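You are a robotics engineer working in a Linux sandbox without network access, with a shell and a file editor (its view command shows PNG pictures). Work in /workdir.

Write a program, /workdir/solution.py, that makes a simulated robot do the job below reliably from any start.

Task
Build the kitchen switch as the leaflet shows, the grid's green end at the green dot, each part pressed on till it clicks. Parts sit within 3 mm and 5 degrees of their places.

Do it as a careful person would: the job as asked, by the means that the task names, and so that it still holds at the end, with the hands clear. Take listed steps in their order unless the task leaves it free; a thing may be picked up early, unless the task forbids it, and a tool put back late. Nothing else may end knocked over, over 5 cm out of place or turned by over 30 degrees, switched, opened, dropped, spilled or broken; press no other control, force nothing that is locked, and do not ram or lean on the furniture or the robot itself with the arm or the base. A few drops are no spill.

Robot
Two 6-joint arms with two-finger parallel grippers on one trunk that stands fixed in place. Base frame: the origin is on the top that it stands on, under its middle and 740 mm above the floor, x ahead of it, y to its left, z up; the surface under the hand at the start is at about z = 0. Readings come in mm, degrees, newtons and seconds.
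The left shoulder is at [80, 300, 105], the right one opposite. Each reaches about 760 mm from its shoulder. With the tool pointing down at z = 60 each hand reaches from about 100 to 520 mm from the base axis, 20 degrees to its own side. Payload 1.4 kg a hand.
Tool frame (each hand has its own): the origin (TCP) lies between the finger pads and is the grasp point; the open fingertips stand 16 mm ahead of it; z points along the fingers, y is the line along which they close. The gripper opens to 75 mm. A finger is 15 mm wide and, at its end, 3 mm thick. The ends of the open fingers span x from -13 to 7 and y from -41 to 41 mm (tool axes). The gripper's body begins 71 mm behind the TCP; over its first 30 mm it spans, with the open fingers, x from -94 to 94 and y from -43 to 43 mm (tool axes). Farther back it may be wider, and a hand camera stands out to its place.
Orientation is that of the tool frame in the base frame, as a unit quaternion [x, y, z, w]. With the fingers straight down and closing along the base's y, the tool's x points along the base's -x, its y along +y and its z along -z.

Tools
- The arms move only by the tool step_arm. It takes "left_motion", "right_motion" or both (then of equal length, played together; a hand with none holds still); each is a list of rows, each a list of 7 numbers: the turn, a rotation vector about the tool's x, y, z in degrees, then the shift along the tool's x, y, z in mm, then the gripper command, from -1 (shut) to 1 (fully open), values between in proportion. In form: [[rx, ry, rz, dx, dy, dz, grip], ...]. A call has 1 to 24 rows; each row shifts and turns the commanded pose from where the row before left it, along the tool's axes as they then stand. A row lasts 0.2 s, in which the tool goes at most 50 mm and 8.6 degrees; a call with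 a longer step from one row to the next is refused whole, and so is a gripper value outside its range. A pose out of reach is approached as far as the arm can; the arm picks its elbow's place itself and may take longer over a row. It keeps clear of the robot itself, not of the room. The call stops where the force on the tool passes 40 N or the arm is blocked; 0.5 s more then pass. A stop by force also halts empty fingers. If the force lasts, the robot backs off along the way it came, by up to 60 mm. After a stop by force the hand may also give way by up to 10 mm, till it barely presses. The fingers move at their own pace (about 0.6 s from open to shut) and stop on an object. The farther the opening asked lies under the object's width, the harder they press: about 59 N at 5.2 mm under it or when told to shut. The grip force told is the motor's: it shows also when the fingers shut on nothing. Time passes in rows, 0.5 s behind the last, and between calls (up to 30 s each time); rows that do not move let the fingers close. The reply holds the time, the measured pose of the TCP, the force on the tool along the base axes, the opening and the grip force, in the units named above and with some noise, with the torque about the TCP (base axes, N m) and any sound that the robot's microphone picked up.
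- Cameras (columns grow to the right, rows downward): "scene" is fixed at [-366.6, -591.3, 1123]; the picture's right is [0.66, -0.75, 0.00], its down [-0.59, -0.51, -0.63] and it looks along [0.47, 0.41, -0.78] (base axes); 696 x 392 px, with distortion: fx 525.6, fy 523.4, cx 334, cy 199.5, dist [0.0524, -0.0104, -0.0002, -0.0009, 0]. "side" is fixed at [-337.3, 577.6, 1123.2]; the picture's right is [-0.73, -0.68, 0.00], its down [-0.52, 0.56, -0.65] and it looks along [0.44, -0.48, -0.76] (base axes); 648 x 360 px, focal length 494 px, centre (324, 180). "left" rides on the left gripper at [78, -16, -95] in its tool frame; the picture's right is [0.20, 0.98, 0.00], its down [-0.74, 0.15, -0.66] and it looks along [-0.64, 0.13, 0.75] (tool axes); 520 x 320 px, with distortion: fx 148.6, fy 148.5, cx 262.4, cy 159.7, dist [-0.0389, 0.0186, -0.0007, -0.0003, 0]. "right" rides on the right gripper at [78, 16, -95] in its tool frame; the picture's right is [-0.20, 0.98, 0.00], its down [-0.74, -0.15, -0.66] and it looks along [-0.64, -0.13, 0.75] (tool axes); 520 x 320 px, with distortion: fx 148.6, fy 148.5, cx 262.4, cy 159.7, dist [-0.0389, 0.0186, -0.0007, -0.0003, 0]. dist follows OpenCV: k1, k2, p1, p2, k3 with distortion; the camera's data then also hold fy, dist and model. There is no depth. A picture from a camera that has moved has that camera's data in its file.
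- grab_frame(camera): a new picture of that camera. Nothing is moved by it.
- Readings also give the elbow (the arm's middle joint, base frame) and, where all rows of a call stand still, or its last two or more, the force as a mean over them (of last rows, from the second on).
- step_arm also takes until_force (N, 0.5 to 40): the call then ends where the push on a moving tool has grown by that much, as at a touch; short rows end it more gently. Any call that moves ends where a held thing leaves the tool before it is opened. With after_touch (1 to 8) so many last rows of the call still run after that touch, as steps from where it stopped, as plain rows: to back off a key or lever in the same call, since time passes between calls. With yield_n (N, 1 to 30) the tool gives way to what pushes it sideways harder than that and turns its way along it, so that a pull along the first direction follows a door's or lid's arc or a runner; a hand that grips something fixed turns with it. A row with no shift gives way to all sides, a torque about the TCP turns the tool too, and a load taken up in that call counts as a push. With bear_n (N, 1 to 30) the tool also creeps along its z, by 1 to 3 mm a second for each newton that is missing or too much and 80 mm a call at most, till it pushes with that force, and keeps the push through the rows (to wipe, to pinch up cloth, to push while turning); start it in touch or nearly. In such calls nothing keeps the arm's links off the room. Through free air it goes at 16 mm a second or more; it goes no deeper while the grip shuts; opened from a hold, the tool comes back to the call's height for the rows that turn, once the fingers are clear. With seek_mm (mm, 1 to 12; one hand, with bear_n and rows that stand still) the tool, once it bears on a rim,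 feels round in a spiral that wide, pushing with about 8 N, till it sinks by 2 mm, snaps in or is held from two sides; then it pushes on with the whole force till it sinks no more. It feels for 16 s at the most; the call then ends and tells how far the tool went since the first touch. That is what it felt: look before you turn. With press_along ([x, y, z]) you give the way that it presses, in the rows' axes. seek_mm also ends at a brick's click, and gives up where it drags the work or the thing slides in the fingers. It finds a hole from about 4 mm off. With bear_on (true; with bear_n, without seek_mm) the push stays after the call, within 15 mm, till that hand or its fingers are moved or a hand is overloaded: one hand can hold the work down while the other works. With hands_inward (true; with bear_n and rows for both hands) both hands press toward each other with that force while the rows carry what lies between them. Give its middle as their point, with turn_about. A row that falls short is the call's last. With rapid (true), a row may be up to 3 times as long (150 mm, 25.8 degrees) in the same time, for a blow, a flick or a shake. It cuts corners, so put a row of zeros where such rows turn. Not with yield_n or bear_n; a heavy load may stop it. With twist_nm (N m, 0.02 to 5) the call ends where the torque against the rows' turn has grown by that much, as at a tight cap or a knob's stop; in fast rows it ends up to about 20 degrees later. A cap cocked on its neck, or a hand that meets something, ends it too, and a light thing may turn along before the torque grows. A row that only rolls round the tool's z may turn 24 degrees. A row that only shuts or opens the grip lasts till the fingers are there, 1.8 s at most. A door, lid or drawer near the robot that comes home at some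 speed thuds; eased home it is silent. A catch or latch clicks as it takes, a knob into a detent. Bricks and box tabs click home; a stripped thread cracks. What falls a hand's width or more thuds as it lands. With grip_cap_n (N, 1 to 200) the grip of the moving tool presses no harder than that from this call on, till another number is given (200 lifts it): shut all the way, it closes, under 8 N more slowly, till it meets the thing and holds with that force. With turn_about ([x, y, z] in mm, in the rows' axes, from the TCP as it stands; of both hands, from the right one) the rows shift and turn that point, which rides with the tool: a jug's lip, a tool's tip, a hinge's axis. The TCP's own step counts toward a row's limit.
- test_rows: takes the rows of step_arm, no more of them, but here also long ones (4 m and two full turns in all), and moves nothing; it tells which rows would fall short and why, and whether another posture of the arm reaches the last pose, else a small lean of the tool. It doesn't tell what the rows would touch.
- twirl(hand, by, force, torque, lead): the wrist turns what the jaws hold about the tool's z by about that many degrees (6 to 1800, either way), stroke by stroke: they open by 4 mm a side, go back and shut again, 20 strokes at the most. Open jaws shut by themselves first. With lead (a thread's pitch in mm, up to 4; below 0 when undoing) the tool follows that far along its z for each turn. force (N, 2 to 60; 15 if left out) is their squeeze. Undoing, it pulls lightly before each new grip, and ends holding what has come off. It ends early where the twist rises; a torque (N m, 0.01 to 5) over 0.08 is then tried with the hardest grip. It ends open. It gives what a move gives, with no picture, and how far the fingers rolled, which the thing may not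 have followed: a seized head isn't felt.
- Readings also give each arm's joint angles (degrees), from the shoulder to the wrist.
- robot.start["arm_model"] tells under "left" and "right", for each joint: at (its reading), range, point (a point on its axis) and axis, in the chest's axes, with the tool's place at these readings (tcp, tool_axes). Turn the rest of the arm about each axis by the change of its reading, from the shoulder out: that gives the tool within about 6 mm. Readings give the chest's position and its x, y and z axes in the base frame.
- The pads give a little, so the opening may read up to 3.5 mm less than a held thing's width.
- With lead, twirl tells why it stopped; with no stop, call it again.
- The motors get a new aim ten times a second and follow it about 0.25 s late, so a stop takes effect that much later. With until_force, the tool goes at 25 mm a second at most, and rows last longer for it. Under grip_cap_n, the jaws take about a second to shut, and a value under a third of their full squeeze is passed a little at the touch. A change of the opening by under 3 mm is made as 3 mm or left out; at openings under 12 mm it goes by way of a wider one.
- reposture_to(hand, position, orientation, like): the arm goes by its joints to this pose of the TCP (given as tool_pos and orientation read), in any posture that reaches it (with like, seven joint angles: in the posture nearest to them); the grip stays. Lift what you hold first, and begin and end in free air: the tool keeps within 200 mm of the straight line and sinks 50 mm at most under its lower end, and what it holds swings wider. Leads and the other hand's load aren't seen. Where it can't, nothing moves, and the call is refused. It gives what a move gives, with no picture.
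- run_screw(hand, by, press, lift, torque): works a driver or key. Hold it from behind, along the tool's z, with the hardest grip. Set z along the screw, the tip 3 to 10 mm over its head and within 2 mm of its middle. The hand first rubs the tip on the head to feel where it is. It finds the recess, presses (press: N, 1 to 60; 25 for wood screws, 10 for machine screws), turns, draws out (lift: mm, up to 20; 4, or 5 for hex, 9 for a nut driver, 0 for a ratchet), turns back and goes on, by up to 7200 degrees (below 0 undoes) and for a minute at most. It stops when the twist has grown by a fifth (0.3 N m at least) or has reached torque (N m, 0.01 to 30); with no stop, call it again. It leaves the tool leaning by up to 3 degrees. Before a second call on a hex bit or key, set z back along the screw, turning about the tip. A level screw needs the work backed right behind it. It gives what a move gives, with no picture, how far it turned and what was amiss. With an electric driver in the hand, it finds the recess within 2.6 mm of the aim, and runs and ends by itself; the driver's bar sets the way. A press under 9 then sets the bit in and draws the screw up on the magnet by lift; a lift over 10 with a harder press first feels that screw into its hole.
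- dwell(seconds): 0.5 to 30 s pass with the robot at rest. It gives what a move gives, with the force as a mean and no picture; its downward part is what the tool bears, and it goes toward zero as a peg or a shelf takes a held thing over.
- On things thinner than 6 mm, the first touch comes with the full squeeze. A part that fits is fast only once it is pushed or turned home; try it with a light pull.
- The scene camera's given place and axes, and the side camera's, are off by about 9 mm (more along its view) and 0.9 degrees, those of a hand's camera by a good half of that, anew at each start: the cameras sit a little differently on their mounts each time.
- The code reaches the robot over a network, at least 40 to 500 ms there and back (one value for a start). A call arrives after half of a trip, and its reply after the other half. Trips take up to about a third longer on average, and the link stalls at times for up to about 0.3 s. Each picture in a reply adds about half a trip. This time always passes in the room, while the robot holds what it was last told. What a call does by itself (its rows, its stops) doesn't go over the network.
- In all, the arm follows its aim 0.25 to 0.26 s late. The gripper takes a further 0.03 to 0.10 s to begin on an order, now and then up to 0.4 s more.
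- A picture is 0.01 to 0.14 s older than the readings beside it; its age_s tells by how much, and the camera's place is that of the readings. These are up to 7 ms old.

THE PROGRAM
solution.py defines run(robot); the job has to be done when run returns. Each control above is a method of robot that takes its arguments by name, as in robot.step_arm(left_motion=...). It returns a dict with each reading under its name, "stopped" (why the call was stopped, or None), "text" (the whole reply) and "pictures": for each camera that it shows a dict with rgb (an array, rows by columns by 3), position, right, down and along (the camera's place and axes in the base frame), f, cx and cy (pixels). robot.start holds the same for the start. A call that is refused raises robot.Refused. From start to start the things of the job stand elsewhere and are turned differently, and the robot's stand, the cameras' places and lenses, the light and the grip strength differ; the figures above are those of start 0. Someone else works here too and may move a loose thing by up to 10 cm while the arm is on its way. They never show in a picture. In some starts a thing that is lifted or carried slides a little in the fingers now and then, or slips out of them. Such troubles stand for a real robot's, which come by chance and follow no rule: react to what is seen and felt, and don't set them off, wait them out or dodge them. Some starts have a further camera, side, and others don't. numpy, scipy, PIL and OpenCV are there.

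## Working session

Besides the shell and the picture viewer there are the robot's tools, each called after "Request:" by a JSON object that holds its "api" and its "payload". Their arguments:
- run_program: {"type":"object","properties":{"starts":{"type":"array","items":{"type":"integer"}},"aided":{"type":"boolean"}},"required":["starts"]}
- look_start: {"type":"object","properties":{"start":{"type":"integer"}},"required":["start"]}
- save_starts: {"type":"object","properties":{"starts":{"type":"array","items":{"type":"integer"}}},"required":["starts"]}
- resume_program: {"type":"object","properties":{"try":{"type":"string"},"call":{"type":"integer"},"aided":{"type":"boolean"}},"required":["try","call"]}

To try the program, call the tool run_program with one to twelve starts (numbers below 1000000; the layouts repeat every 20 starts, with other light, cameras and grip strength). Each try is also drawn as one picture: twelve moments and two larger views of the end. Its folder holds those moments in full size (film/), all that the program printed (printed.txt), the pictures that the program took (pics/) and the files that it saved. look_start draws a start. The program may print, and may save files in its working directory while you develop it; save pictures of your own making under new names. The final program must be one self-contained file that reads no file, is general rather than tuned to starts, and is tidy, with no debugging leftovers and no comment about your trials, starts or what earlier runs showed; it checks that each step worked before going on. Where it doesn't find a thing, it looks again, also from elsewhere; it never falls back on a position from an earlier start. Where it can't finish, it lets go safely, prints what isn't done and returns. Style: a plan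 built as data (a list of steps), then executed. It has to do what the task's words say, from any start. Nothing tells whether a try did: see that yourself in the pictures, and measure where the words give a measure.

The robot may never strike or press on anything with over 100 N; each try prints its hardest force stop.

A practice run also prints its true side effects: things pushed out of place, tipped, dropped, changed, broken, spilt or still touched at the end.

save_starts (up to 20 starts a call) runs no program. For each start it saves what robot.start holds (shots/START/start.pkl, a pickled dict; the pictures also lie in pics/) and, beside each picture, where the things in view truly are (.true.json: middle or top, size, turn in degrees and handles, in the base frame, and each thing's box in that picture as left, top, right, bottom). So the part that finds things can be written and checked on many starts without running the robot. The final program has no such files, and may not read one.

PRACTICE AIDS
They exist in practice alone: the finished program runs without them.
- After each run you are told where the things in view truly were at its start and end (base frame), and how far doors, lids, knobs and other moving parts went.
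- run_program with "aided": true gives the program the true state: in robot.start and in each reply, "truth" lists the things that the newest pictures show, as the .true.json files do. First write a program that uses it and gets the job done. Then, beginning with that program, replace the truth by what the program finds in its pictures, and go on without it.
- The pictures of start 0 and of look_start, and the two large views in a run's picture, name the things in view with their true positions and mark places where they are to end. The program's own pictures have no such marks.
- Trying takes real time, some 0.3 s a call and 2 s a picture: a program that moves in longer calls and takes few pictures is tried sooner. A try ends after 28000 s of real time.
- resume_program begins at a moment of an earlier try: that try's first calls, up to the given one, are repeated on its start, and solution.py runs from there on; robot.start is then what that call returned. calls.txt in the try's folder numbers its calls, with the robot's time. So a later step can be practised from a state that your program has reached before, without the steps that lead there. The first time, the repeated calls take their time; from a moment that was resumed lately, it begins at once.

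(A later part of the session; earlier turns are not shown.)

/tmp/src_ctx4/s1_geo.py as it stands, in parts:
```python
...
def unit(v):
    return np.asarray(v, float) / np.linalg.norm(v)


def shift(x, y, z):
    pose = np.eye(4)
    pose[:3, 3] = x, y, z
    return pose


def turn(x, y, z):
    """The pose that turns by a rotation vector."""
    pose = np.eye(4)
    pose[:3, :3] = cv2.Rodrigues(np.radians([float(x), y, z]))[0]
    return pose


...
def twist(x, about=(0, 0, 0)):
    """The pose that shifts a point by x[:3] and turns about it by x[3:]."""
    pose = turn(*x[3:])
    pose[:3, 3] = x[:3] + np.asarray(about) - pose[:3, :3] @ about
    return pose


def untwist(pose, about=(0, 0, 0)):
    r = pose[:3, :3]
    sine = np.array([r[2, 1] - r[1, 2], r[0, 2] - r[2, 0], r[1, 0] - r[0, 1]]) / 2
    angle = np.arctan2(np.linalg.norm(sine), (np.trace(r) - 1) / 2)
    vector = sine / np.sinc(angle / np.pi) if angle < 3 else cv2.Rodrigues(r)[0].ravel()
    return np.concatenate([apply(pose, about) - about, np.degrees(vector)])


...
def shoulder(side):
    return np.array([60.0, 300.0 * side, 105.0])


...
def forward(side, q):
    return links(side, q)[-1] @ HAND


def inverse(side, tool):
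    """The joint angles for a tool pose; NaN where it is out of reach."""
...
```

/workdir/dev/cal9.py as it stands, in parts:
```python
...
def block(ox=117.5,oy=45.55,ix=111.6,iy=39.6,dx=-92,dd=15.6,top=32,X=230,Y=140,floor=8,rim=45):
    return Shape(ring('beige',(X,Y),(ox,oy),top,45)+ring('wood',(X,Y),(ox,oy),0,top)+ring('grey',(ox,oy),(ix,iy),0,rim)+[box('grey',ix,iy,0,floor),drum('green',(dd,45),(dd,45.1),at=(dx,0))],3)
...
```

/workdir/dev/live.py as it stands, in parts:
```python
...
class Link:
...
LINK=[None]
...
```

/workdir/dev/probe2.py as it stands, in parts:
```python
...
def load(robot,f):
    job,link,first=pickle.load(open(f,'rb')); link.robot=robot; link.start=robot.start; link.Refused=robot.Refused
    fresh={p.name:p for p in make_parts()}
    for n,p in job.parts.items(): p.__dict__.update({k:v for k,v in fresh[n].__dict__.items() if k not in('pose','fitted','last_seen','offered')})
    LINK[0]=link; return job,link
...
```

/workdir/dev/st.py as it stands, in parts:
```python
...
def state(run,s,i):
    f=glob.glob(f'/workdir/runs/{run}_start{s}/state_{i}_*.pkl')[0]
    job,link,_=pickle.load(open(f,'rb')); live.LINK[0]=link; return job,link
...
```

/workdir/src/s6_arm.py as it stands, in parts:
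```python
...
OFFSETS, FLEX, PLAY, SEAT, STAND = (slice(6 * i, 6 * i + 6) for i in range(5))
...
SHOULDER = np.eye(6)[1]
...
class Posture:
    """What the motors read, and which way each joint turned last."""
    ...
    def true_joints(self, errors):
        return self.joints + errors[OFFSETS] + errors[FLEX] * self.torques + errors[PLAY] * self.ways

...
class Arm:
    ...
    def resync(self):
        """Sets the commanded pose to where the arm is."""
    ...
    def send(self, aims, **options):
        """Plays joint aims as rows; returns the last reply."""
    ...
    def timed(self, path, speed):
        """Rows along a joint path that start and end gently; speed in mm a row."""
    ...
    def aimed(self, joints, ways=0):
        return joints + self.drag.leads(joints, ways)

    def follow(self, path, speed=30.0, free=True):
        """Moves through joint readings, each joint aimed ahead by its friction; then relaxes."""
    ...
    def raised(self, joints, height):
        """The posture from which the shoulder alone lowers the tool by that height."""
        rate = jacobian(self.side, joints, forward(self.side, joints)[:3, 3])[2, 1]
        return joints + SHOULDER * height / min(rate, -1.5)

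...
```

Request:
{"api": "resume_program", "payload": {"try": "016_start1", "call": 752, "aided": true}}

```text
start 1: the program ran to its end; ended at 2072 s after 19 calls; force stops 0; side effects: none; picture: runs/022_start1/film.png
truly, at the start (base frame, mm): switch mounting block middle [244.0, -83.0, 23.0], turned 154.0 degrees; switch grid middle [388.0, 257.0, 16.0], turned 71.0 degrees; dimmer module middle [227.0, -416.0, 21.0], turned -19.0 degrees; black switch module middle [433.0, -424.0, 20.0], turned -98.0 degrees; red switch module middle [425.0, -290.0, 20.0], turned 41.0 degrees; fuse module middle [327.0, -432.0, 20.0], turned -123.0 degrees; switch cover plate middle [221.0, 241.0, 16.0], turned 44.0 degrees; fuse carrier middle [276.0, -352.0, 16.0], turned 166.0 degrees; dimmer knob middle [222.0, -314.0, 17.0], turned 29.0 degrees; switch module board middle [331.0, -337.0, 13.0], turned -90.0 degrees; switch frame board middle [292.0, 212.0, 9.0], turned -84.0 degrees; switch leaflet middle [561.0, 8.0, 133.0], turned -88.0 degrees
truly, at the end (base frame, mm): switch mounting block middle [212.0, -61.0, 23.0], turned 154.0 degrees; dimmer module middle [245.0, -77.0, 53.0], turned 155.0 degrees; black switch module middle [223.0, -66.0, 49.0], turned 154.0 degrees; red switch module middle [201.0, -56.0, 49.0], turned 154.0 degrees; fuse module middle [178.0, -45.0, 48.0], turned -26.0 degrees; switch cover plate middle [212.0, -61.0, 52.0], turned -25.0 degrees; fuse carrier middle [178.0, -45.0, 64.0], turned -26.0 degrees; dimmer knob middle [224.0, -314.0, 17.0], turned 28.0 degrees; switch module board middle [331.0, -337.0, 13.0], turned -90.0 degrees; switch frame board middle [292.0, 212.0, 9.0], turned -84.0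 degrees; switch leaflet middle [561.0, 8.0, 133.0], turned -88.0 degrees
moved [-0.09 -0.   -0.01  0.   -0.07 -0.03]
[  8.2  -14.39 140.62  58.16  89.39 -72.01] [  7.9  -33.61 140.68  57.86  89.24 -71.91]
45 tip [ 256.18 -308.03   64.48] dq [ 0.08  0.7  -0.09  0.08  0.05  0.05] raw [ 0.02  0.02  0.02 -0.03  0.01 -0.04] [-0.11 -0.02  0.14] [ 0.    1.35  5.76  0.64 -0.03  0.01]
20 tip [ 247.06 -310.14   36.29] dq [ 0.1   0.44 -0.49  0.51  0.26  0.19] raw [-0.    0.    0.01  0.03 -0.01  0.02] [ 0.24 -0.01  0.05] [ 0.    2.23  5.34  0.33 -0.03  0.  ]
0 tip [ 236.52 -312.09   13.36] dq [ 0.14  0.86 -0.8   0.65  0.35  0.3 ] raw [-0.04  0.03  0.03 -0.01  0.    0.02] [0.19 0.17 0.21] [ 0.    2.94  4.85  0.06 -0.03 -0.  ]
45 tip [ 257.01 -308.02   62.48] dq [ 0.04  1.32 -0.01 -0.34  0.04  0.03] raw [-0.04 -0.01  0.03 -0.02  0.01 -0.02] [0.07 0.27 0.17] [ 0.    1.41  5.75  0.63 -0.03  0.01]
100 tip [ 258.98 -306.33  126.95] dq [-0.51  1.56  1.01 -0.87 -0.92 -0.4 ] raw [ 0.02 -0.    0.01  0.01 -0.02  0.01] [ 0.1  -0.14  0.13] [ 0.   -0.63  6.06  1.23 -0.01  0.02]
45 tip [ 256.61 -307.58   65.13] dq [ 0.21  0.4  -0.03 -0.04  0.05  0.02] raw [-0.    0.01 -0.04 -0.02  0.   -0.  ] [-0.32 -0.02 -0.25] [ 0.    1.32  5.77  0.65 -0.03  0.01]
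```

```bash
cat > /tmp/a.py <<'E'
import sys;sys.path[:0]=['/workdir/dev']
from st import *
job,link=state('016',1,8); arm=job.room.arms[1]
D={'020':([9.64,-9.34,137.75,55.83,94.84,-41.],[9.41,-28.61,137.66,55.6,94.65,-40.95],[(40,[0.02,0.01,-0.08,0.12,0.05,0.06]),(-3,[0.23,0,-0.71,0.74,0.41,0.22])]),
'021':([-10.82,-6.76,134.58,56.14,90.33,25.72],[-11.01,-24.68,134.68,56.29,90.03,25.66],[(45,[-0.07,1.27,0.08,-0.19,-0.03,0.02]),(0,[-0.1,0.28,-0.77,0.95,-0.09,0.02])]),
'022':([8.2,-14.39,140.62,58.16,89.39,-72.01],[7.9,-33.61,140.68,57.86,89.24,-71.91],[(100,[-0.51,1.56,1.01,-0.87,-0.92,-0.4]),(0,[0.14,0.86,-0.8,0.65,0.35,0.3])])}
for k,(g,j0,L) in D.items():
    g,j0=np.array(g),np.array(j0); Q=[j0+SHOULDER*(arm.raised(g,h)-j0)+dq for h,dq in L]
    for name,f in (('read',lambda q:forward(-1,q)),('true',lambda q:forward(-1,Posture(-1,q,np.zeros(6)).true_joints(arm.errors)))):
        B=turn(0,0,-Q[0][0]); M=inv(B)@shift(*-shoulder(-1))@f(Q[1])@inv(f(Q[0]))@shift(*shoulder(-1))@B
        B=turn(0,0,Q[0][0]); M=inv(B)@shift(*-shoulder(-1))@f(Q[1])@inv(f(Q[0]))@shift(*shoulder(-1))@B
        w=untwist(M)[3:]; p=np.linalg.lstsq(np.eye(3)-M[:3,:3],M[:3,3],rcond=1e-3)[0]
        print(k,name,'axis',unit(w)*57.3,'ang',np.linalg.norm(w).round(2),'dJ2',(Q[1]-Q[0])[1].round(2),'point',p,'along',(unit(w)@M[:3,3]).round(2))
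print(arm.errors)
E
cd /tmp; python3 a.py
```

```text
020 read axis [-1.21 57.29  0.08] ang 18.12 dJ2 18.14 point [28.22  0.6  -2.66] along -0.05
020 true axis [-2.25 57.26  0.03] ang 17.84 dJ2 18.14 point [26.32  1.04 -6.31] along -0.0
021 read axis [ 0.21 57.3  -0.08] ang 17.32 dJ2 17.03 point [34.91 -0.13 -0.19] along 0.09
021 true axis [-0.85 57.29 -0.08] ang 17.06 dJ2 17.03 point [32.96  0.48 -3.83] along 0.08
022 read axis [-1.79 57.27 -0.58] ang 41.32 dJ2 41.58 point [30.56  0.93 -1.97] along -0.1
022 true axis [-2.79 57.23 -0.64] ang 40.81 dJ2 41.58 point [29.64  1.39 -5.24] along 0.09
[ 1.06  0.43 -1.16 -2.28 -0.2  -2.88  0.    0.03  0.08  0.45  0.85 -0.   -0.02 -0.03 -0.01 -0.02 -0.01 -0.    3.91  4.93 -6.59  0.51  0.1  -0.4  -0.09  3.24  0.75 -0.18
 -0.56  0.  ]
```

```bash
cd /workdir; cat > solution.py <<'E'
import sys;sys.path[:0]=['/workdir/dev']
import live
from live import *
def run(robot):
    link=Link(robot); LINK[0]=link; out=[]
    for name in SIDES:
        arm=Arm(link,name); arm.resync()
        for base in ([-15,-10,100,60,90,0],[25,5,80,50,70,50]):
            base=np.array(base,float)
            arm.follow([base])
            for j in range(6):
                e=np.eye(6)[j]; j0=arm.joints; Q=[]
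                for a in (-8,8,0):
                    t=j0+e*a; w=e*np.sign(a-(arm.joints-j0)[j])
                    path=arm.timed([arm.joints*e+j0*(1-e),t],20)
                    arm.send([arm.aimed(r,w) for r in (*path,path[-1],path[-1])]); Q.append(arm.joints)
                out.append((name,j,Q))
        arm.follow([PARKED])
    pickle.dump((out,robot.start['arm_model']),open('sweep.pkl','wb'))
E
```

```text
(no output)
```

Request:
{"api": "run_program", "payload": {"starts": [1,6], "aided": true}}

```text
start 1: the program ran to its end; ended at 207 s after 80 calls; force stops 0; side effects: none; picture: runs/023_start1/film.png
truly, at the start (base frame, mm): switch mounting block middle [244.0, -83.0, 23.0], turned 154.0 degrees; switch grid middle [388.0, 257.0, 16.0], turned 71.0 degrees; dimmer module middle [227.0, -416.0, 21.0], turned -19.0 degrees; black switch module middle [433.0, -424.0, 20.0], turned -98.0 degrees; red switch module middle [425.0, -290.0, 20.0], turned 41.0 degrees; fuse module middle [327.0, -432.0, 20.0], turned -123.0 degrees; switch cover plate middle [221.0, 241.0, 16.0], turned 44.0 degrees; fuse carrier middle [276.0, -352.0, 16.0], turned 166.0 degrees; dimmer knob middle [222.0, -314.0, 17.0], turned 29.0 degrees; switch module board middle [331.0, -337.0, 13.0], turned -90.0 degrees; switch frame board middle [292.0, 212.0, 9.0], turned -84.0 degrees; switch leaflet middle [561.0, 8.0, 133.0], turned -88.0 degrees
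truly, at the end (base frame, mm): switch mounting block middle [244.0, -83.0, 23.0], turned 154.0 degrees; switch grid middle [388.0, 257.0, 16.0], turned 71.0 degrees; dimmer module middle [227.0, -416.0, 21.0], turned -19.0 degrees; black switch module middle [433.0, -424.0, 20.0], turned -98.0 degrees; red switch module middle [425.0, -290.0, 20.0], turned 41.0 degrees; fuse module middle [327.0, -432.0, 20.0], turned -123.0 degrees; switch cover plate middle [221.0, 241.0, 16.0], turned 44.0 degrees; fuse carrier middle [276.0, -352.0, 16.0], turned 166.0 degrees; dimmer knob middle [222.0, -314.0, 17.0], turned 29.0 degrees; switch module board middle [331.0, -337.0, 13.0], turned -90.0 degrees; switch frame board middle [292.0, 212.0, 9.0], turned -84.0 degrees

start 6: the program ran to its end; ended at 206 s after 80 calls; force stops 0; side effects: none; picture: runs/023_start6/film.png
truly, at the start (base frame, mm): switch mounting block middle [249.0, -115.0, 23.0], turned -30.0 degrees; switch grid middle [364.0, 132.0, 19.0], turned -94.0 degrees; dimmer module middle [341.0, -484.0, 19.0], turned -104.0 degrees; black switch module middle [299.0, -399.0, 20.0], turned 134.0 degrees; red switch module middle [373.0, -295.0, 20.0], turned 110.0 degrees; fuse module middle [412.0, -486.0, 17.0], turned -78.0 degrees; switch cover plate middle [279.0, 222.0, 16.0], turned 92.0 degrees; fuse carrier middle [420.0, -405.0, 16.0], turned 101.0 degrees; dimmer knob middle [225.0, -257.0, 10.0], turned -178.0 degrees; switch module board middle [319.0, -377.0, 13.0], turned -89.0 degrees; switch leaflet middle [583.0, -222.0, 133.0], turned -93.0 degrees; switch frame board middle [314.0, 135.0, 9.0], turned -94.0 degrees
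truly, at the end (base frame, mm): switch mounting block middle [249.0, -115.0, 23.0], turned -30.0 degrees; switch grid middle [364.0, 132.0, 19.0], turned -94.0 degrees; dimmer module middle [341.0, -484.0, 19.0], turned -104.0 degrees; black switch module middle [299.0, -399.0, 20.0], turned 134.0 degrees; red switch module middle [373.0, -295.0, 20.0], turned 110.0 degrees; fuse module middle [412.0, -486.0, 17.0], turned -78.0 degrees; switch cover plate middle [279.0, 222.0, 16.0], turned 92.0 degrees; fuse carrier middle [420.0, -405.0, 16.0], turned 101.0 degrees; dimmer knob middle [225.0, -257.0, 10.0], turned -178.0 degrees; switch module board middle [319.0, -377.0, 13.0], turned -89.0 degrees; switch frame board middle [314.0, 135.0, 9.0], turned -94.0 degrees; switch leaflet middle [583.0, -222.0, 133.0], turned -93.0 degrees
```

```bash
cat > /tmp/a.py <<'E'
import sys;sys.path[:0]=['/workdir/dev']
from st import *
for s in (1,6):
    out,model=pickle.load(open(f'/workdir/runs/023_start{s}/sweep.pkl','rb'))
    for name,j,Q in out:
        d=Q[1]-Q[0]
        print(s,name[0],j+1,'%.1f'%d[j],(d/d[j]*16*(1-np.eye(6)[j])).round(2))
E
cd /tmp; python3 a.py
```

```text
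1 l 1 16.4 [ 0.   -0.26  0.32  0.03 -0.42 -0.19]
1 l 2 16.8 [ 0.11  0.   -0.19  0.22  0.37  0.09]
1 l 3 16.5 [-0.11  0.06  0.    0.1   0.11 -0.13]
1 l 4 15.6 [ 0.01  0.06  0.02  0.    0.29 -0.06]
1 l 5 16.3 [-0.03 -0.07  0.13 -0.34  0.   -0.05]
1 l 6 16.3 [-0.08 -0.01 -0.04 -0.03 -0.02  0.  ]
1 l 1 16.6 [ 0.   -0.46  0.38 -0.09 -0.29  0.09]
1 l 2 15.9 [ 0.25  0.    0.11 -0.09  0.42 -0.01]
1 l 3 16.4 [ 0.18  0.07  0.    0.17  0.29 -0.3 ]
1 l 4 15.5 [-0.03  0.09 -0.11  0.    0.1  -0.39]
1 l 5 16.1 [ 0.03 -0.07  0.1  -0.32  0.    0.07]
1 l 6 16.0 [ 0.05  0.03  0.   -0.02  0.02  0.  ]
1 r 1 16.1 [ 0.    0.11 -0.07 -0.   -0.52 -0.65]
1 r 2 16.4 [-0.1   0.   -1.03  0.8  -0.16  0.03]
1 r 3 16.1 [-0.02  0.26  0.    0.13 -0.06  0.01]
1 r 4 15.9 [ 0.04  0.01 -0.    0.   -0.03  0.21]
1 r 5 15.8 [-0.09  0.02 -0.08  0.17  0.   -0.06]
1 r 6 16.1 [ 0.03 -0.02  0.01  0.03 -0.02  0.  ]
1 r 1 16.1 [ 0.   -0.44  0.37  0.09 -0.58 -0.34]
1 r 2 15.4 [ 0.25  0.   -1.11  0.79  0.52  0.01]
1 r 3 16.0 [ 0.02  0.16  0.    0.17  0.29 -0.22]
1 r 4 15.9 [-0.15  0.06 -0.07  0.    0.12 -0.41]
1 r 5 16.3 [-0.   -0.1   0.13 -0.28  0.    0.04]
1 r 6 16.5 [ 0.08 -0.03  0.02 -0.02 -0.    0.  ]
6 l 1 16.1 [ 0.   -0.18  0.21  0.03 -0.    0.48]
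6 l 2 15.9 [ 0.05  0.    0.86 -0.59  0.26  0.02]
6 l 3 15.3 [ 0.15 -0.22  0.    0.1   0.28 -0.02]
6 l 4 15.6 [-0.17  0.02 -0.02  0.    0.11 -0.19]
6 l 5 15.8 [ 0.03 -0.05  0.07 -0.24  0.   -0.03]
6 l 6 16.2 [-0.05  0.01 -0.03  0.   -0.03  0.  ]
6 l 1 16.8 [ 0.    0.12 -0.14 -0.16  0.15  0.5 ]
6 l 2 15.8 [-0.12  0.    1.07 -0.73 -0.19  0.  ]
6 l 3 16.3 [ 0.07 -0.02  0.    0.03 -0.09  0.11]
6 l 4 15.9 [-0.03 -0.01 -0.02  0.   -0.1  -0.01]
6 l 5 16.1 [ 0.09  0.04 -0.11  0.13  0.   -0.01]
6 l 6 16.4 [ 0.   -0.02  0.   -0.09 -0.01  0.  ]
6 r 1 16.0 [ 0.   -0.07  0.09 -0.03 -0.02  0.41]
6 r 2 16.7 [ 0.09  0.    0.97 -0.43  0.07 -0.02]
6 r 3 16.1 [-0.32 -0.33  0.    0.09 -0.09 -0.01]
6 r 4 16.5 [-0.04 -0.01  0.02  0.    0.02  0.04]
6 r 5 15.9 [ 0.07 -0.02  0.16 -0.04  0.   -0.11]
6 r 6 15.6 [-0.09  0.02  0.01  0.01 -0.11  0.  ]
6 r 1 15.8 [ 0.    0.18 -0.3  -0.07  0.    0.27]
6 r 2 16.6 [-0.06  0.    1.39 -0.54 -0.27 -0.03]
6 r 3 16.8 [ 0.07 -0.27  0.   -0.02 -0.12  0.08]
6 r 4 16.3 [ 0.01 -0.01  0.02  0.   -0.09  0.13]
6 r 5 16.1 [ 0.04  0.05 -0.1   0.27  0.   -0.07]
6 r 6 15.9 [-0.05 -0.    0.02 -0.02  0.01  0.  ]
```

```bash
cat > /tmp/a.py <<'E'
import sys;sys.path[:0]=['/workdir/dev']
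from st import *
from scipy.optimize import least_squares
for s in (1,6):
    out,model=pickle.load(open(f'/workdir/runs/023_start{s}/sweep.pkl','rb'))
    job,link=state('016',s,1)
    for arm in job.room.arms:
        side=arm.side; D=[(j,Q) for n,j,Q in out if n==arm.name]
        def phys(r,B,e,E): return inverse(side,twist(B,shoulder(side))@forward(side,r+e)@twist(E))
        def res(x,mask):
            p=np.zeros(18); p[mask]=x; R=[]
            for j,Q in D:
                q=[phys(r,p[:6],p[6:12],p[12:]) for r in Q]
                R+=[np.delete(q[1]-q[0],j)/.05]
            return np.r_[np.concatenate(R),x/np.array([15,15,15,3,3,3]+[3]*6+[8,8,8,3,3,3])[mask]]
        print(s,arm.name,'cal off',arm.errors[OFFSETS],'stand',arm.errors[STAND])
        for nm,mask in (('none',[0]),('B',range(5)),('e',range(7,11)),('B+e',[*range(5),*range(7,11)]),('B+E',[*range(5),*range(12,18)]),('all',[*range(5),*range(7,11),*range(12,18)])):
            mask=list(mask); f=least_squares(res,np.zeros(len(mask)),args=(mask,),diff_step=None,x_scale=1,jac='3-point') 
            print('   ',nm,'rms %.3f'%(np.sqrt(np.mean(f.fun[:-len(mask)]**2))*.05),f.x.round(1))
    print('  block offset',job.scout.block.middle-link.truth['switch mounting block']['centre'],[ (b.middle-link.truth[n]['centre']).round(1) for b,n in zip(job.scout.boards.values(),('switch frame board','switch module board'))])
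E
cd /tmp; python3 a.py
```

```text
1 left cal off [-0.15  0.26 -0.9  -0.35  3.08 -3.07] stand [ 0.09 -3.26  1.11  0.27 -1.14  0.  ]
    none rms 0.187 [-2.3]
    B rms 0.046 [-0.9 -6.2  0.3 -0.2 -1. ]
    e rms 0.195 [-0.  0. -0. -0.]
    B+e rms 0.044 [-1.  -6.2  0.2 -0.2 -1.   2.1 -0.4 -1.5 -1.5]
    B+E rms 0.044 [-1.  -6.3  0.2 -0.2 -0.9 -0.   0.5  0.3 -0.1  0.  -0.1]
    all rms 0.043 [-1.  -6.3  0.2 -0.2 -1.   1.9 -0.  -1.3 -0.9  0.   0.4  0.3 -0.1  0.  -0. ]
1 right cal off [ 1.06  0.43 -1.16 -2.28 -0.2  -2.88] stand [-0.09  3.24  0.75 -0.18 -0.56  0.  ]
    none rms 0.083 [-13.4]
    B rms 0.052 [-12.2   1.6   2.4  -0.   -0.3]
    e rms 0.318 [-0. -0.  0. -0.]
    B+e rms 0.049 [-12.2   1.6   2.4   0.   -0.3   1.4  -2.3  -2.4  -0.7]
    B+E rms 0.047 [-12.4   1.4   2.1   0.   -0.4  -0.5   0.9  -0.2  -0.    0.   -0.1]
    all rms 0.045 [-12.4   1.4   2.1   0.   -0.4   1.1  -2.2  -1.7  -0.3  -0.3   0.9  -0.2  -0.1   0.   -0.1]
  block offset [ 8.01  6.34 -0.45] [array([4. , 6.1, 0. ]), array([14.3,  6.9, -0. ])]
6 left cal off [ 0.12  0.67 -0.78  2.42  0.47 -3.44] stand [ 0.06 -0.07 -0.55 -0.19 -0.81 -0.  ]
    none rms 0.087 [10.5]
    B rms 0.055 [10.9 -1.2 -1.6 -0.  -0.6]
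    e rms 0.254 [ 0. -0. -0.  0.]
    B+e rms 0.054 [10.9 -1.2 -1.9 -0.  -0.6  1.1  1.3  2.  -1. ]
    B+E rms 0.053 [10.9 -1.3 -1.6  0.  -0.6 -0.8  0.5  0.3 -0.1 -0.1 -0.1]
    all rms 0.052 [10.9 -1.3 -2.   0.  -0.6  0.9  1.5  1.9 -0.8 -0.7  0.5  0.3 -0.1 -0.1 -0.1]
6 right cal off [ 0.99 -0.38 -0.51  1.94  2.82  5.37] stand [ 0.02 -0.01 -0.92 -0.19 -0.54  0.  ]
    none rms 0.140 [10.3]
    B rms 0.070 [ 9.7 -0.3 -5.7  0.1 -0.8]
    e rms 0.278 [0. 0. 0. 0.]
    B+e rms 0.070 [ 9.7 -0.2 -5.6  0.1 -0.8  0.1 -0.7  1.3  0.8]
    B+E rms 0.070 [ 9.7 -0.2 -5.8  0.1 -0.8  0.1 -0.2  0.1  0.1  0.1  0. ]
    all rms 0.069 [ 9.6 -0.2 -5.6  0.1 -0.8  0.2 -1.2  1.1  0.9  0.1 -0.2  0.1  0.1  0.1  0. ]
  block offset [-9.28  0.85 -0.45] [array([-9.4,  1.1, -0. ]), array([-7.9,  0.8,  0. ])]
```

```bash
cd /workdir
dev/n 016 1 375 417 "push|slip|bore|spot|land" | head -20; echo ...; dev/n 016 1 523 580 "push|slip|bore|spot|land" | head -20
```

```text
 375 opening 29.3 29.7
 377 grasp 0.39 0.74 [-0.45 -0.66 0.27 -0.53 -0.09 0.21] 29.0
 377 plan 0.50 r+6(z52 o46) r+0(z29 o46)
 379 grasp 0.32 0.74 [-0.45 -0.04 0.06 -0.75 -0.57 0.28] 29.0
 379 block 0.64 [-1.11 -0.31 0.28 0.17 0.23 -0.04]
 383 peck 0.0 0.0 [-0.38 -0.11 15.32 1.29 -0.6 0.59] lead [-0.71 1.13 0.47 -0.35 -0.08 -0.35]
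 384 slid [-0.33 0.09 7.31 -0.33 0.07 -0.35] lead [-0.4 0.18 1.25 -1.61 0.34 -0.35]
 391 block 0.64 [-0.79 -0.07 0.17 0.11 0.28 0.1]
 391 stands 0.38 0.87 [0.67 -0.11 8.07 0.74 -1.78 0.78]
 393 touch [1.88 0.2 -8.82 0.73 0.22 0.24] lead [-0.61 2.04 1.05 -1.33 -0.26 -0.34]
 396 >> heard: snap
 397 pressed [2.2 0.14 -1.54 -0.18 0.07 0.27]
 408 refind block 0.51 [-0.25 -0.22 0.05 0.08 -0.06 0.12]
 408 recognised black switch 0.34 (([241.28, -71.16, 30.32]), 178)
 408 HOME? black switch 0.34 24.3 -26.7 177.8 True 1
 408 TROUBLE there is no way to take the black switch
 408 STEP fit black switch
 417 refind block 0.46 [0.3 -0.3 0.02 0.12 -0.02 0.11]
 417 recognised black switch 0.31 (([262.34, -80.84, 48.79]), 4)
 417 HOME? black switch 0.31 0.7 -0.2 4.5 True 1
...
 523 miss [2.37 0.29 -1.07]
 524 opening 29.3 29.7
 526 grasp 0.41 0.62 [-0.15 -0.38 0.38 0.31 0.22 0.23] 29.3
 526 plan 1.07 r-55(z54 o46) r+34(z29 o46)
 529 grasp 0.41 0.62 [-0.13 -0.44 0.52 0.31 0.02 0.11] 29.3
 529 block 0.57 [0.24 0.33 0.02 0.05 -0.12 0.02]
 532 peck 0.0 0.0 [0.29 1.45 15.27 -1.8 1.04 -0.83] lead [-0.07 1.69 0.43 -0.24 0.46 -0.24]
 533 slid [-0.08 0.79 9.45 0.21 1.07 -0.49] lead [0.17 0.21 1.2 -2.34 1.01 0.2]
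 541 block 0.47 [-0.1 -0.7 0.16 -0.01 0.01 0.08]
 541 stands 0.41 0.78 [-0.85 0.27 8.6 0.75 -1.76 0.01]
 544 touch [-0.1 -1.28 -8.42 0.63 0.43 0.64] lead [-0.65 2.19 1.26 -1.3 -0.06 -0.38]
 547 >> heard: snap
 548 pressed [-0.6 -1.19 -1.1 -0.52 0.33 0.57]
 560 refind block 0.47 [0.05 0.12 0.12 0.11 0.03 -0.04]
 560 recognised fuse module 0.19 (([215.51, -53.15, 25.56]), 16)
 560 HOME? fuse module 0.19 7.6 -22.4 17.3 True 1
 560 TROUBLE there is no way to take the fuse module
 560 STEP fit fuse module
 569 refind block 0.36 [0.26 -1.1 0. -0.1 -0.04 -0.03]
 569 recognised fuse module 0.40 (([221.72, -62.58, 52.21]), 1)
```

```bash
cd /workdir; cp dev/devsol.py solution.py; wc -l src/*; cat dev/devsol.py; cat dev/build.py; cat dev/live.py
```

```text
      0 src/__pycache__
     88 src/s10_parts.py
    241 src/s11_plan.py
    154 src/s12_scout.py
    269 src/s13_fit.py
     55 src/s14_job.py
    155 src/s1_geo.py
    129 src/s2_solid.py
     86 src/s3_models.py
    142 src/s4_view.py
    121 src/s5_search.py
    332 src/s6_arm.py
    155 src/s7_room.py
    128 src/s8_calib.py
    116 src/s9_survey.py
   2171 total
import sys;sys.path[:0]=['/workdir/dev']
import live
def run(robot): live.go(robot)
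import glob,re,sys
out=[]
for f in sorted(glob.glob('/workdir/src/s*.py'),key=lambda f:int(re.search(r'/s(\d+)_',f).group(1))):
    out+=[l for l in open(f).read().splitlines() if not l.rstrip().endswith('# DEV')]
s=re.sub(r'\n{4,}','\n\n\n','\n'.join(out))+'\n'
compile(s,'solution.py','exec'); open(sys.argv[1] if len(sys.argv)>1 else '/workdir/solution.py','w').write(s); print(len(s.splitlines()),'lines')
"""DEV harness: logs, overlays, checkpoints."""
import os; os.environ['OMP_NUM_THREADS']=os.environ['OPENBLAS_NUM_THREADS']='1'
import sys,pickle,time,traceback;sys.path[:0]=['/workdir/src','/workdir/dev']
import s14_job,s13_fit,s12_scout,s6_arm
from s14_job import *
from dbg import draw
cv2.setNumThreads(1)
class Link:
    def __init__(s,robot): s.robot=robot; s.start=robot.start; s.Refused=robot.Refused; s.n=0; s.truth={}
    def __getstate__(s): return dict(n=s.n,truth=s.truth)
    def __setstate__(s,d): s.__dict__.update(d)
    def __getattr__(s,name):
        if name.startswith('__'): raise AttributeError(name)
        def call(**k):
            s.n+=1; r=getattr(s.robot,name)(**k); s.truth.update({t['name']:t for t in r.get('truth',[])}); return r
        return call
LINK=[None]
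def shot(tag,views,items):
    os.makedirs('shots',exist_ok=True); n=LINK[0].n
    for i,v in enumerate(views):
        try: cv2.imwrite(f'shots/{n:04d}_{tag}{i}.jpg',draw(v,items,size=400,pad=30,text=f'{n} {tag}',gamma=.75,cropn=1))
        except Exception as e: pass
    if tag in SAVE: pickle.dump(([dict(jpg=cv2.imencode('.jpg',v.image,[1,96])[1],focal=v.focal,centre=v.centre,pose=v.pose,tool=v.tool,seat=v.seat,opening=v.opening,wood=v.wood) for v in views],[p for _,p in items]),open(f'shots/{n:04d}_{tag}.pkl','wb'))
SAVE=("grasp","stands","inspect")
for m in (s12_scout,s13_fit): m.shot=shot
_note=s6_arm.note
def note(*a): _note('%4d'%LINK[0].n,*a)
for m in list(sys.modules.values()):
    if getattr(m,'note',None) is _note: m.note=note
def go(robot,resume=None,upto=99):
    first=0
    if resume:
        job,link,first=pickle.load(open(resume,'rb')); link.robot=robot; link.start=robot.start; link.Refused=robot.Refused
        fresh={p.name:p for p in make_parts()}
        for n,p in job.parts.items(): p.__dict__.update({k:v for k,v in fresh[n].__dict__.items() if k not in('pose','fitted','last_seen','offered')})
    else: link=Link(robot); job=Job(link)
    LINK[0]=link
    try:
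        for i,step in list(enumerate(PLAN))[first:upto]:
            if i: pickle.dump((job,link,i),open(f'state_{i}_{link.n}.pkl','wb'))
            if not job.attempt(step): print('FAILED',step); break
        job.attempt(LAST_STEP)
    except Exception: traceback.print_exc(limit=-3,file=sys.stdout)
    pickle.dump(s6_arm.LAND,open('land.pkl','wb')); print('cpu %.0f calls %d'%(time.process_time(),link.n))wc: src/__pycache__: Is a directory
```

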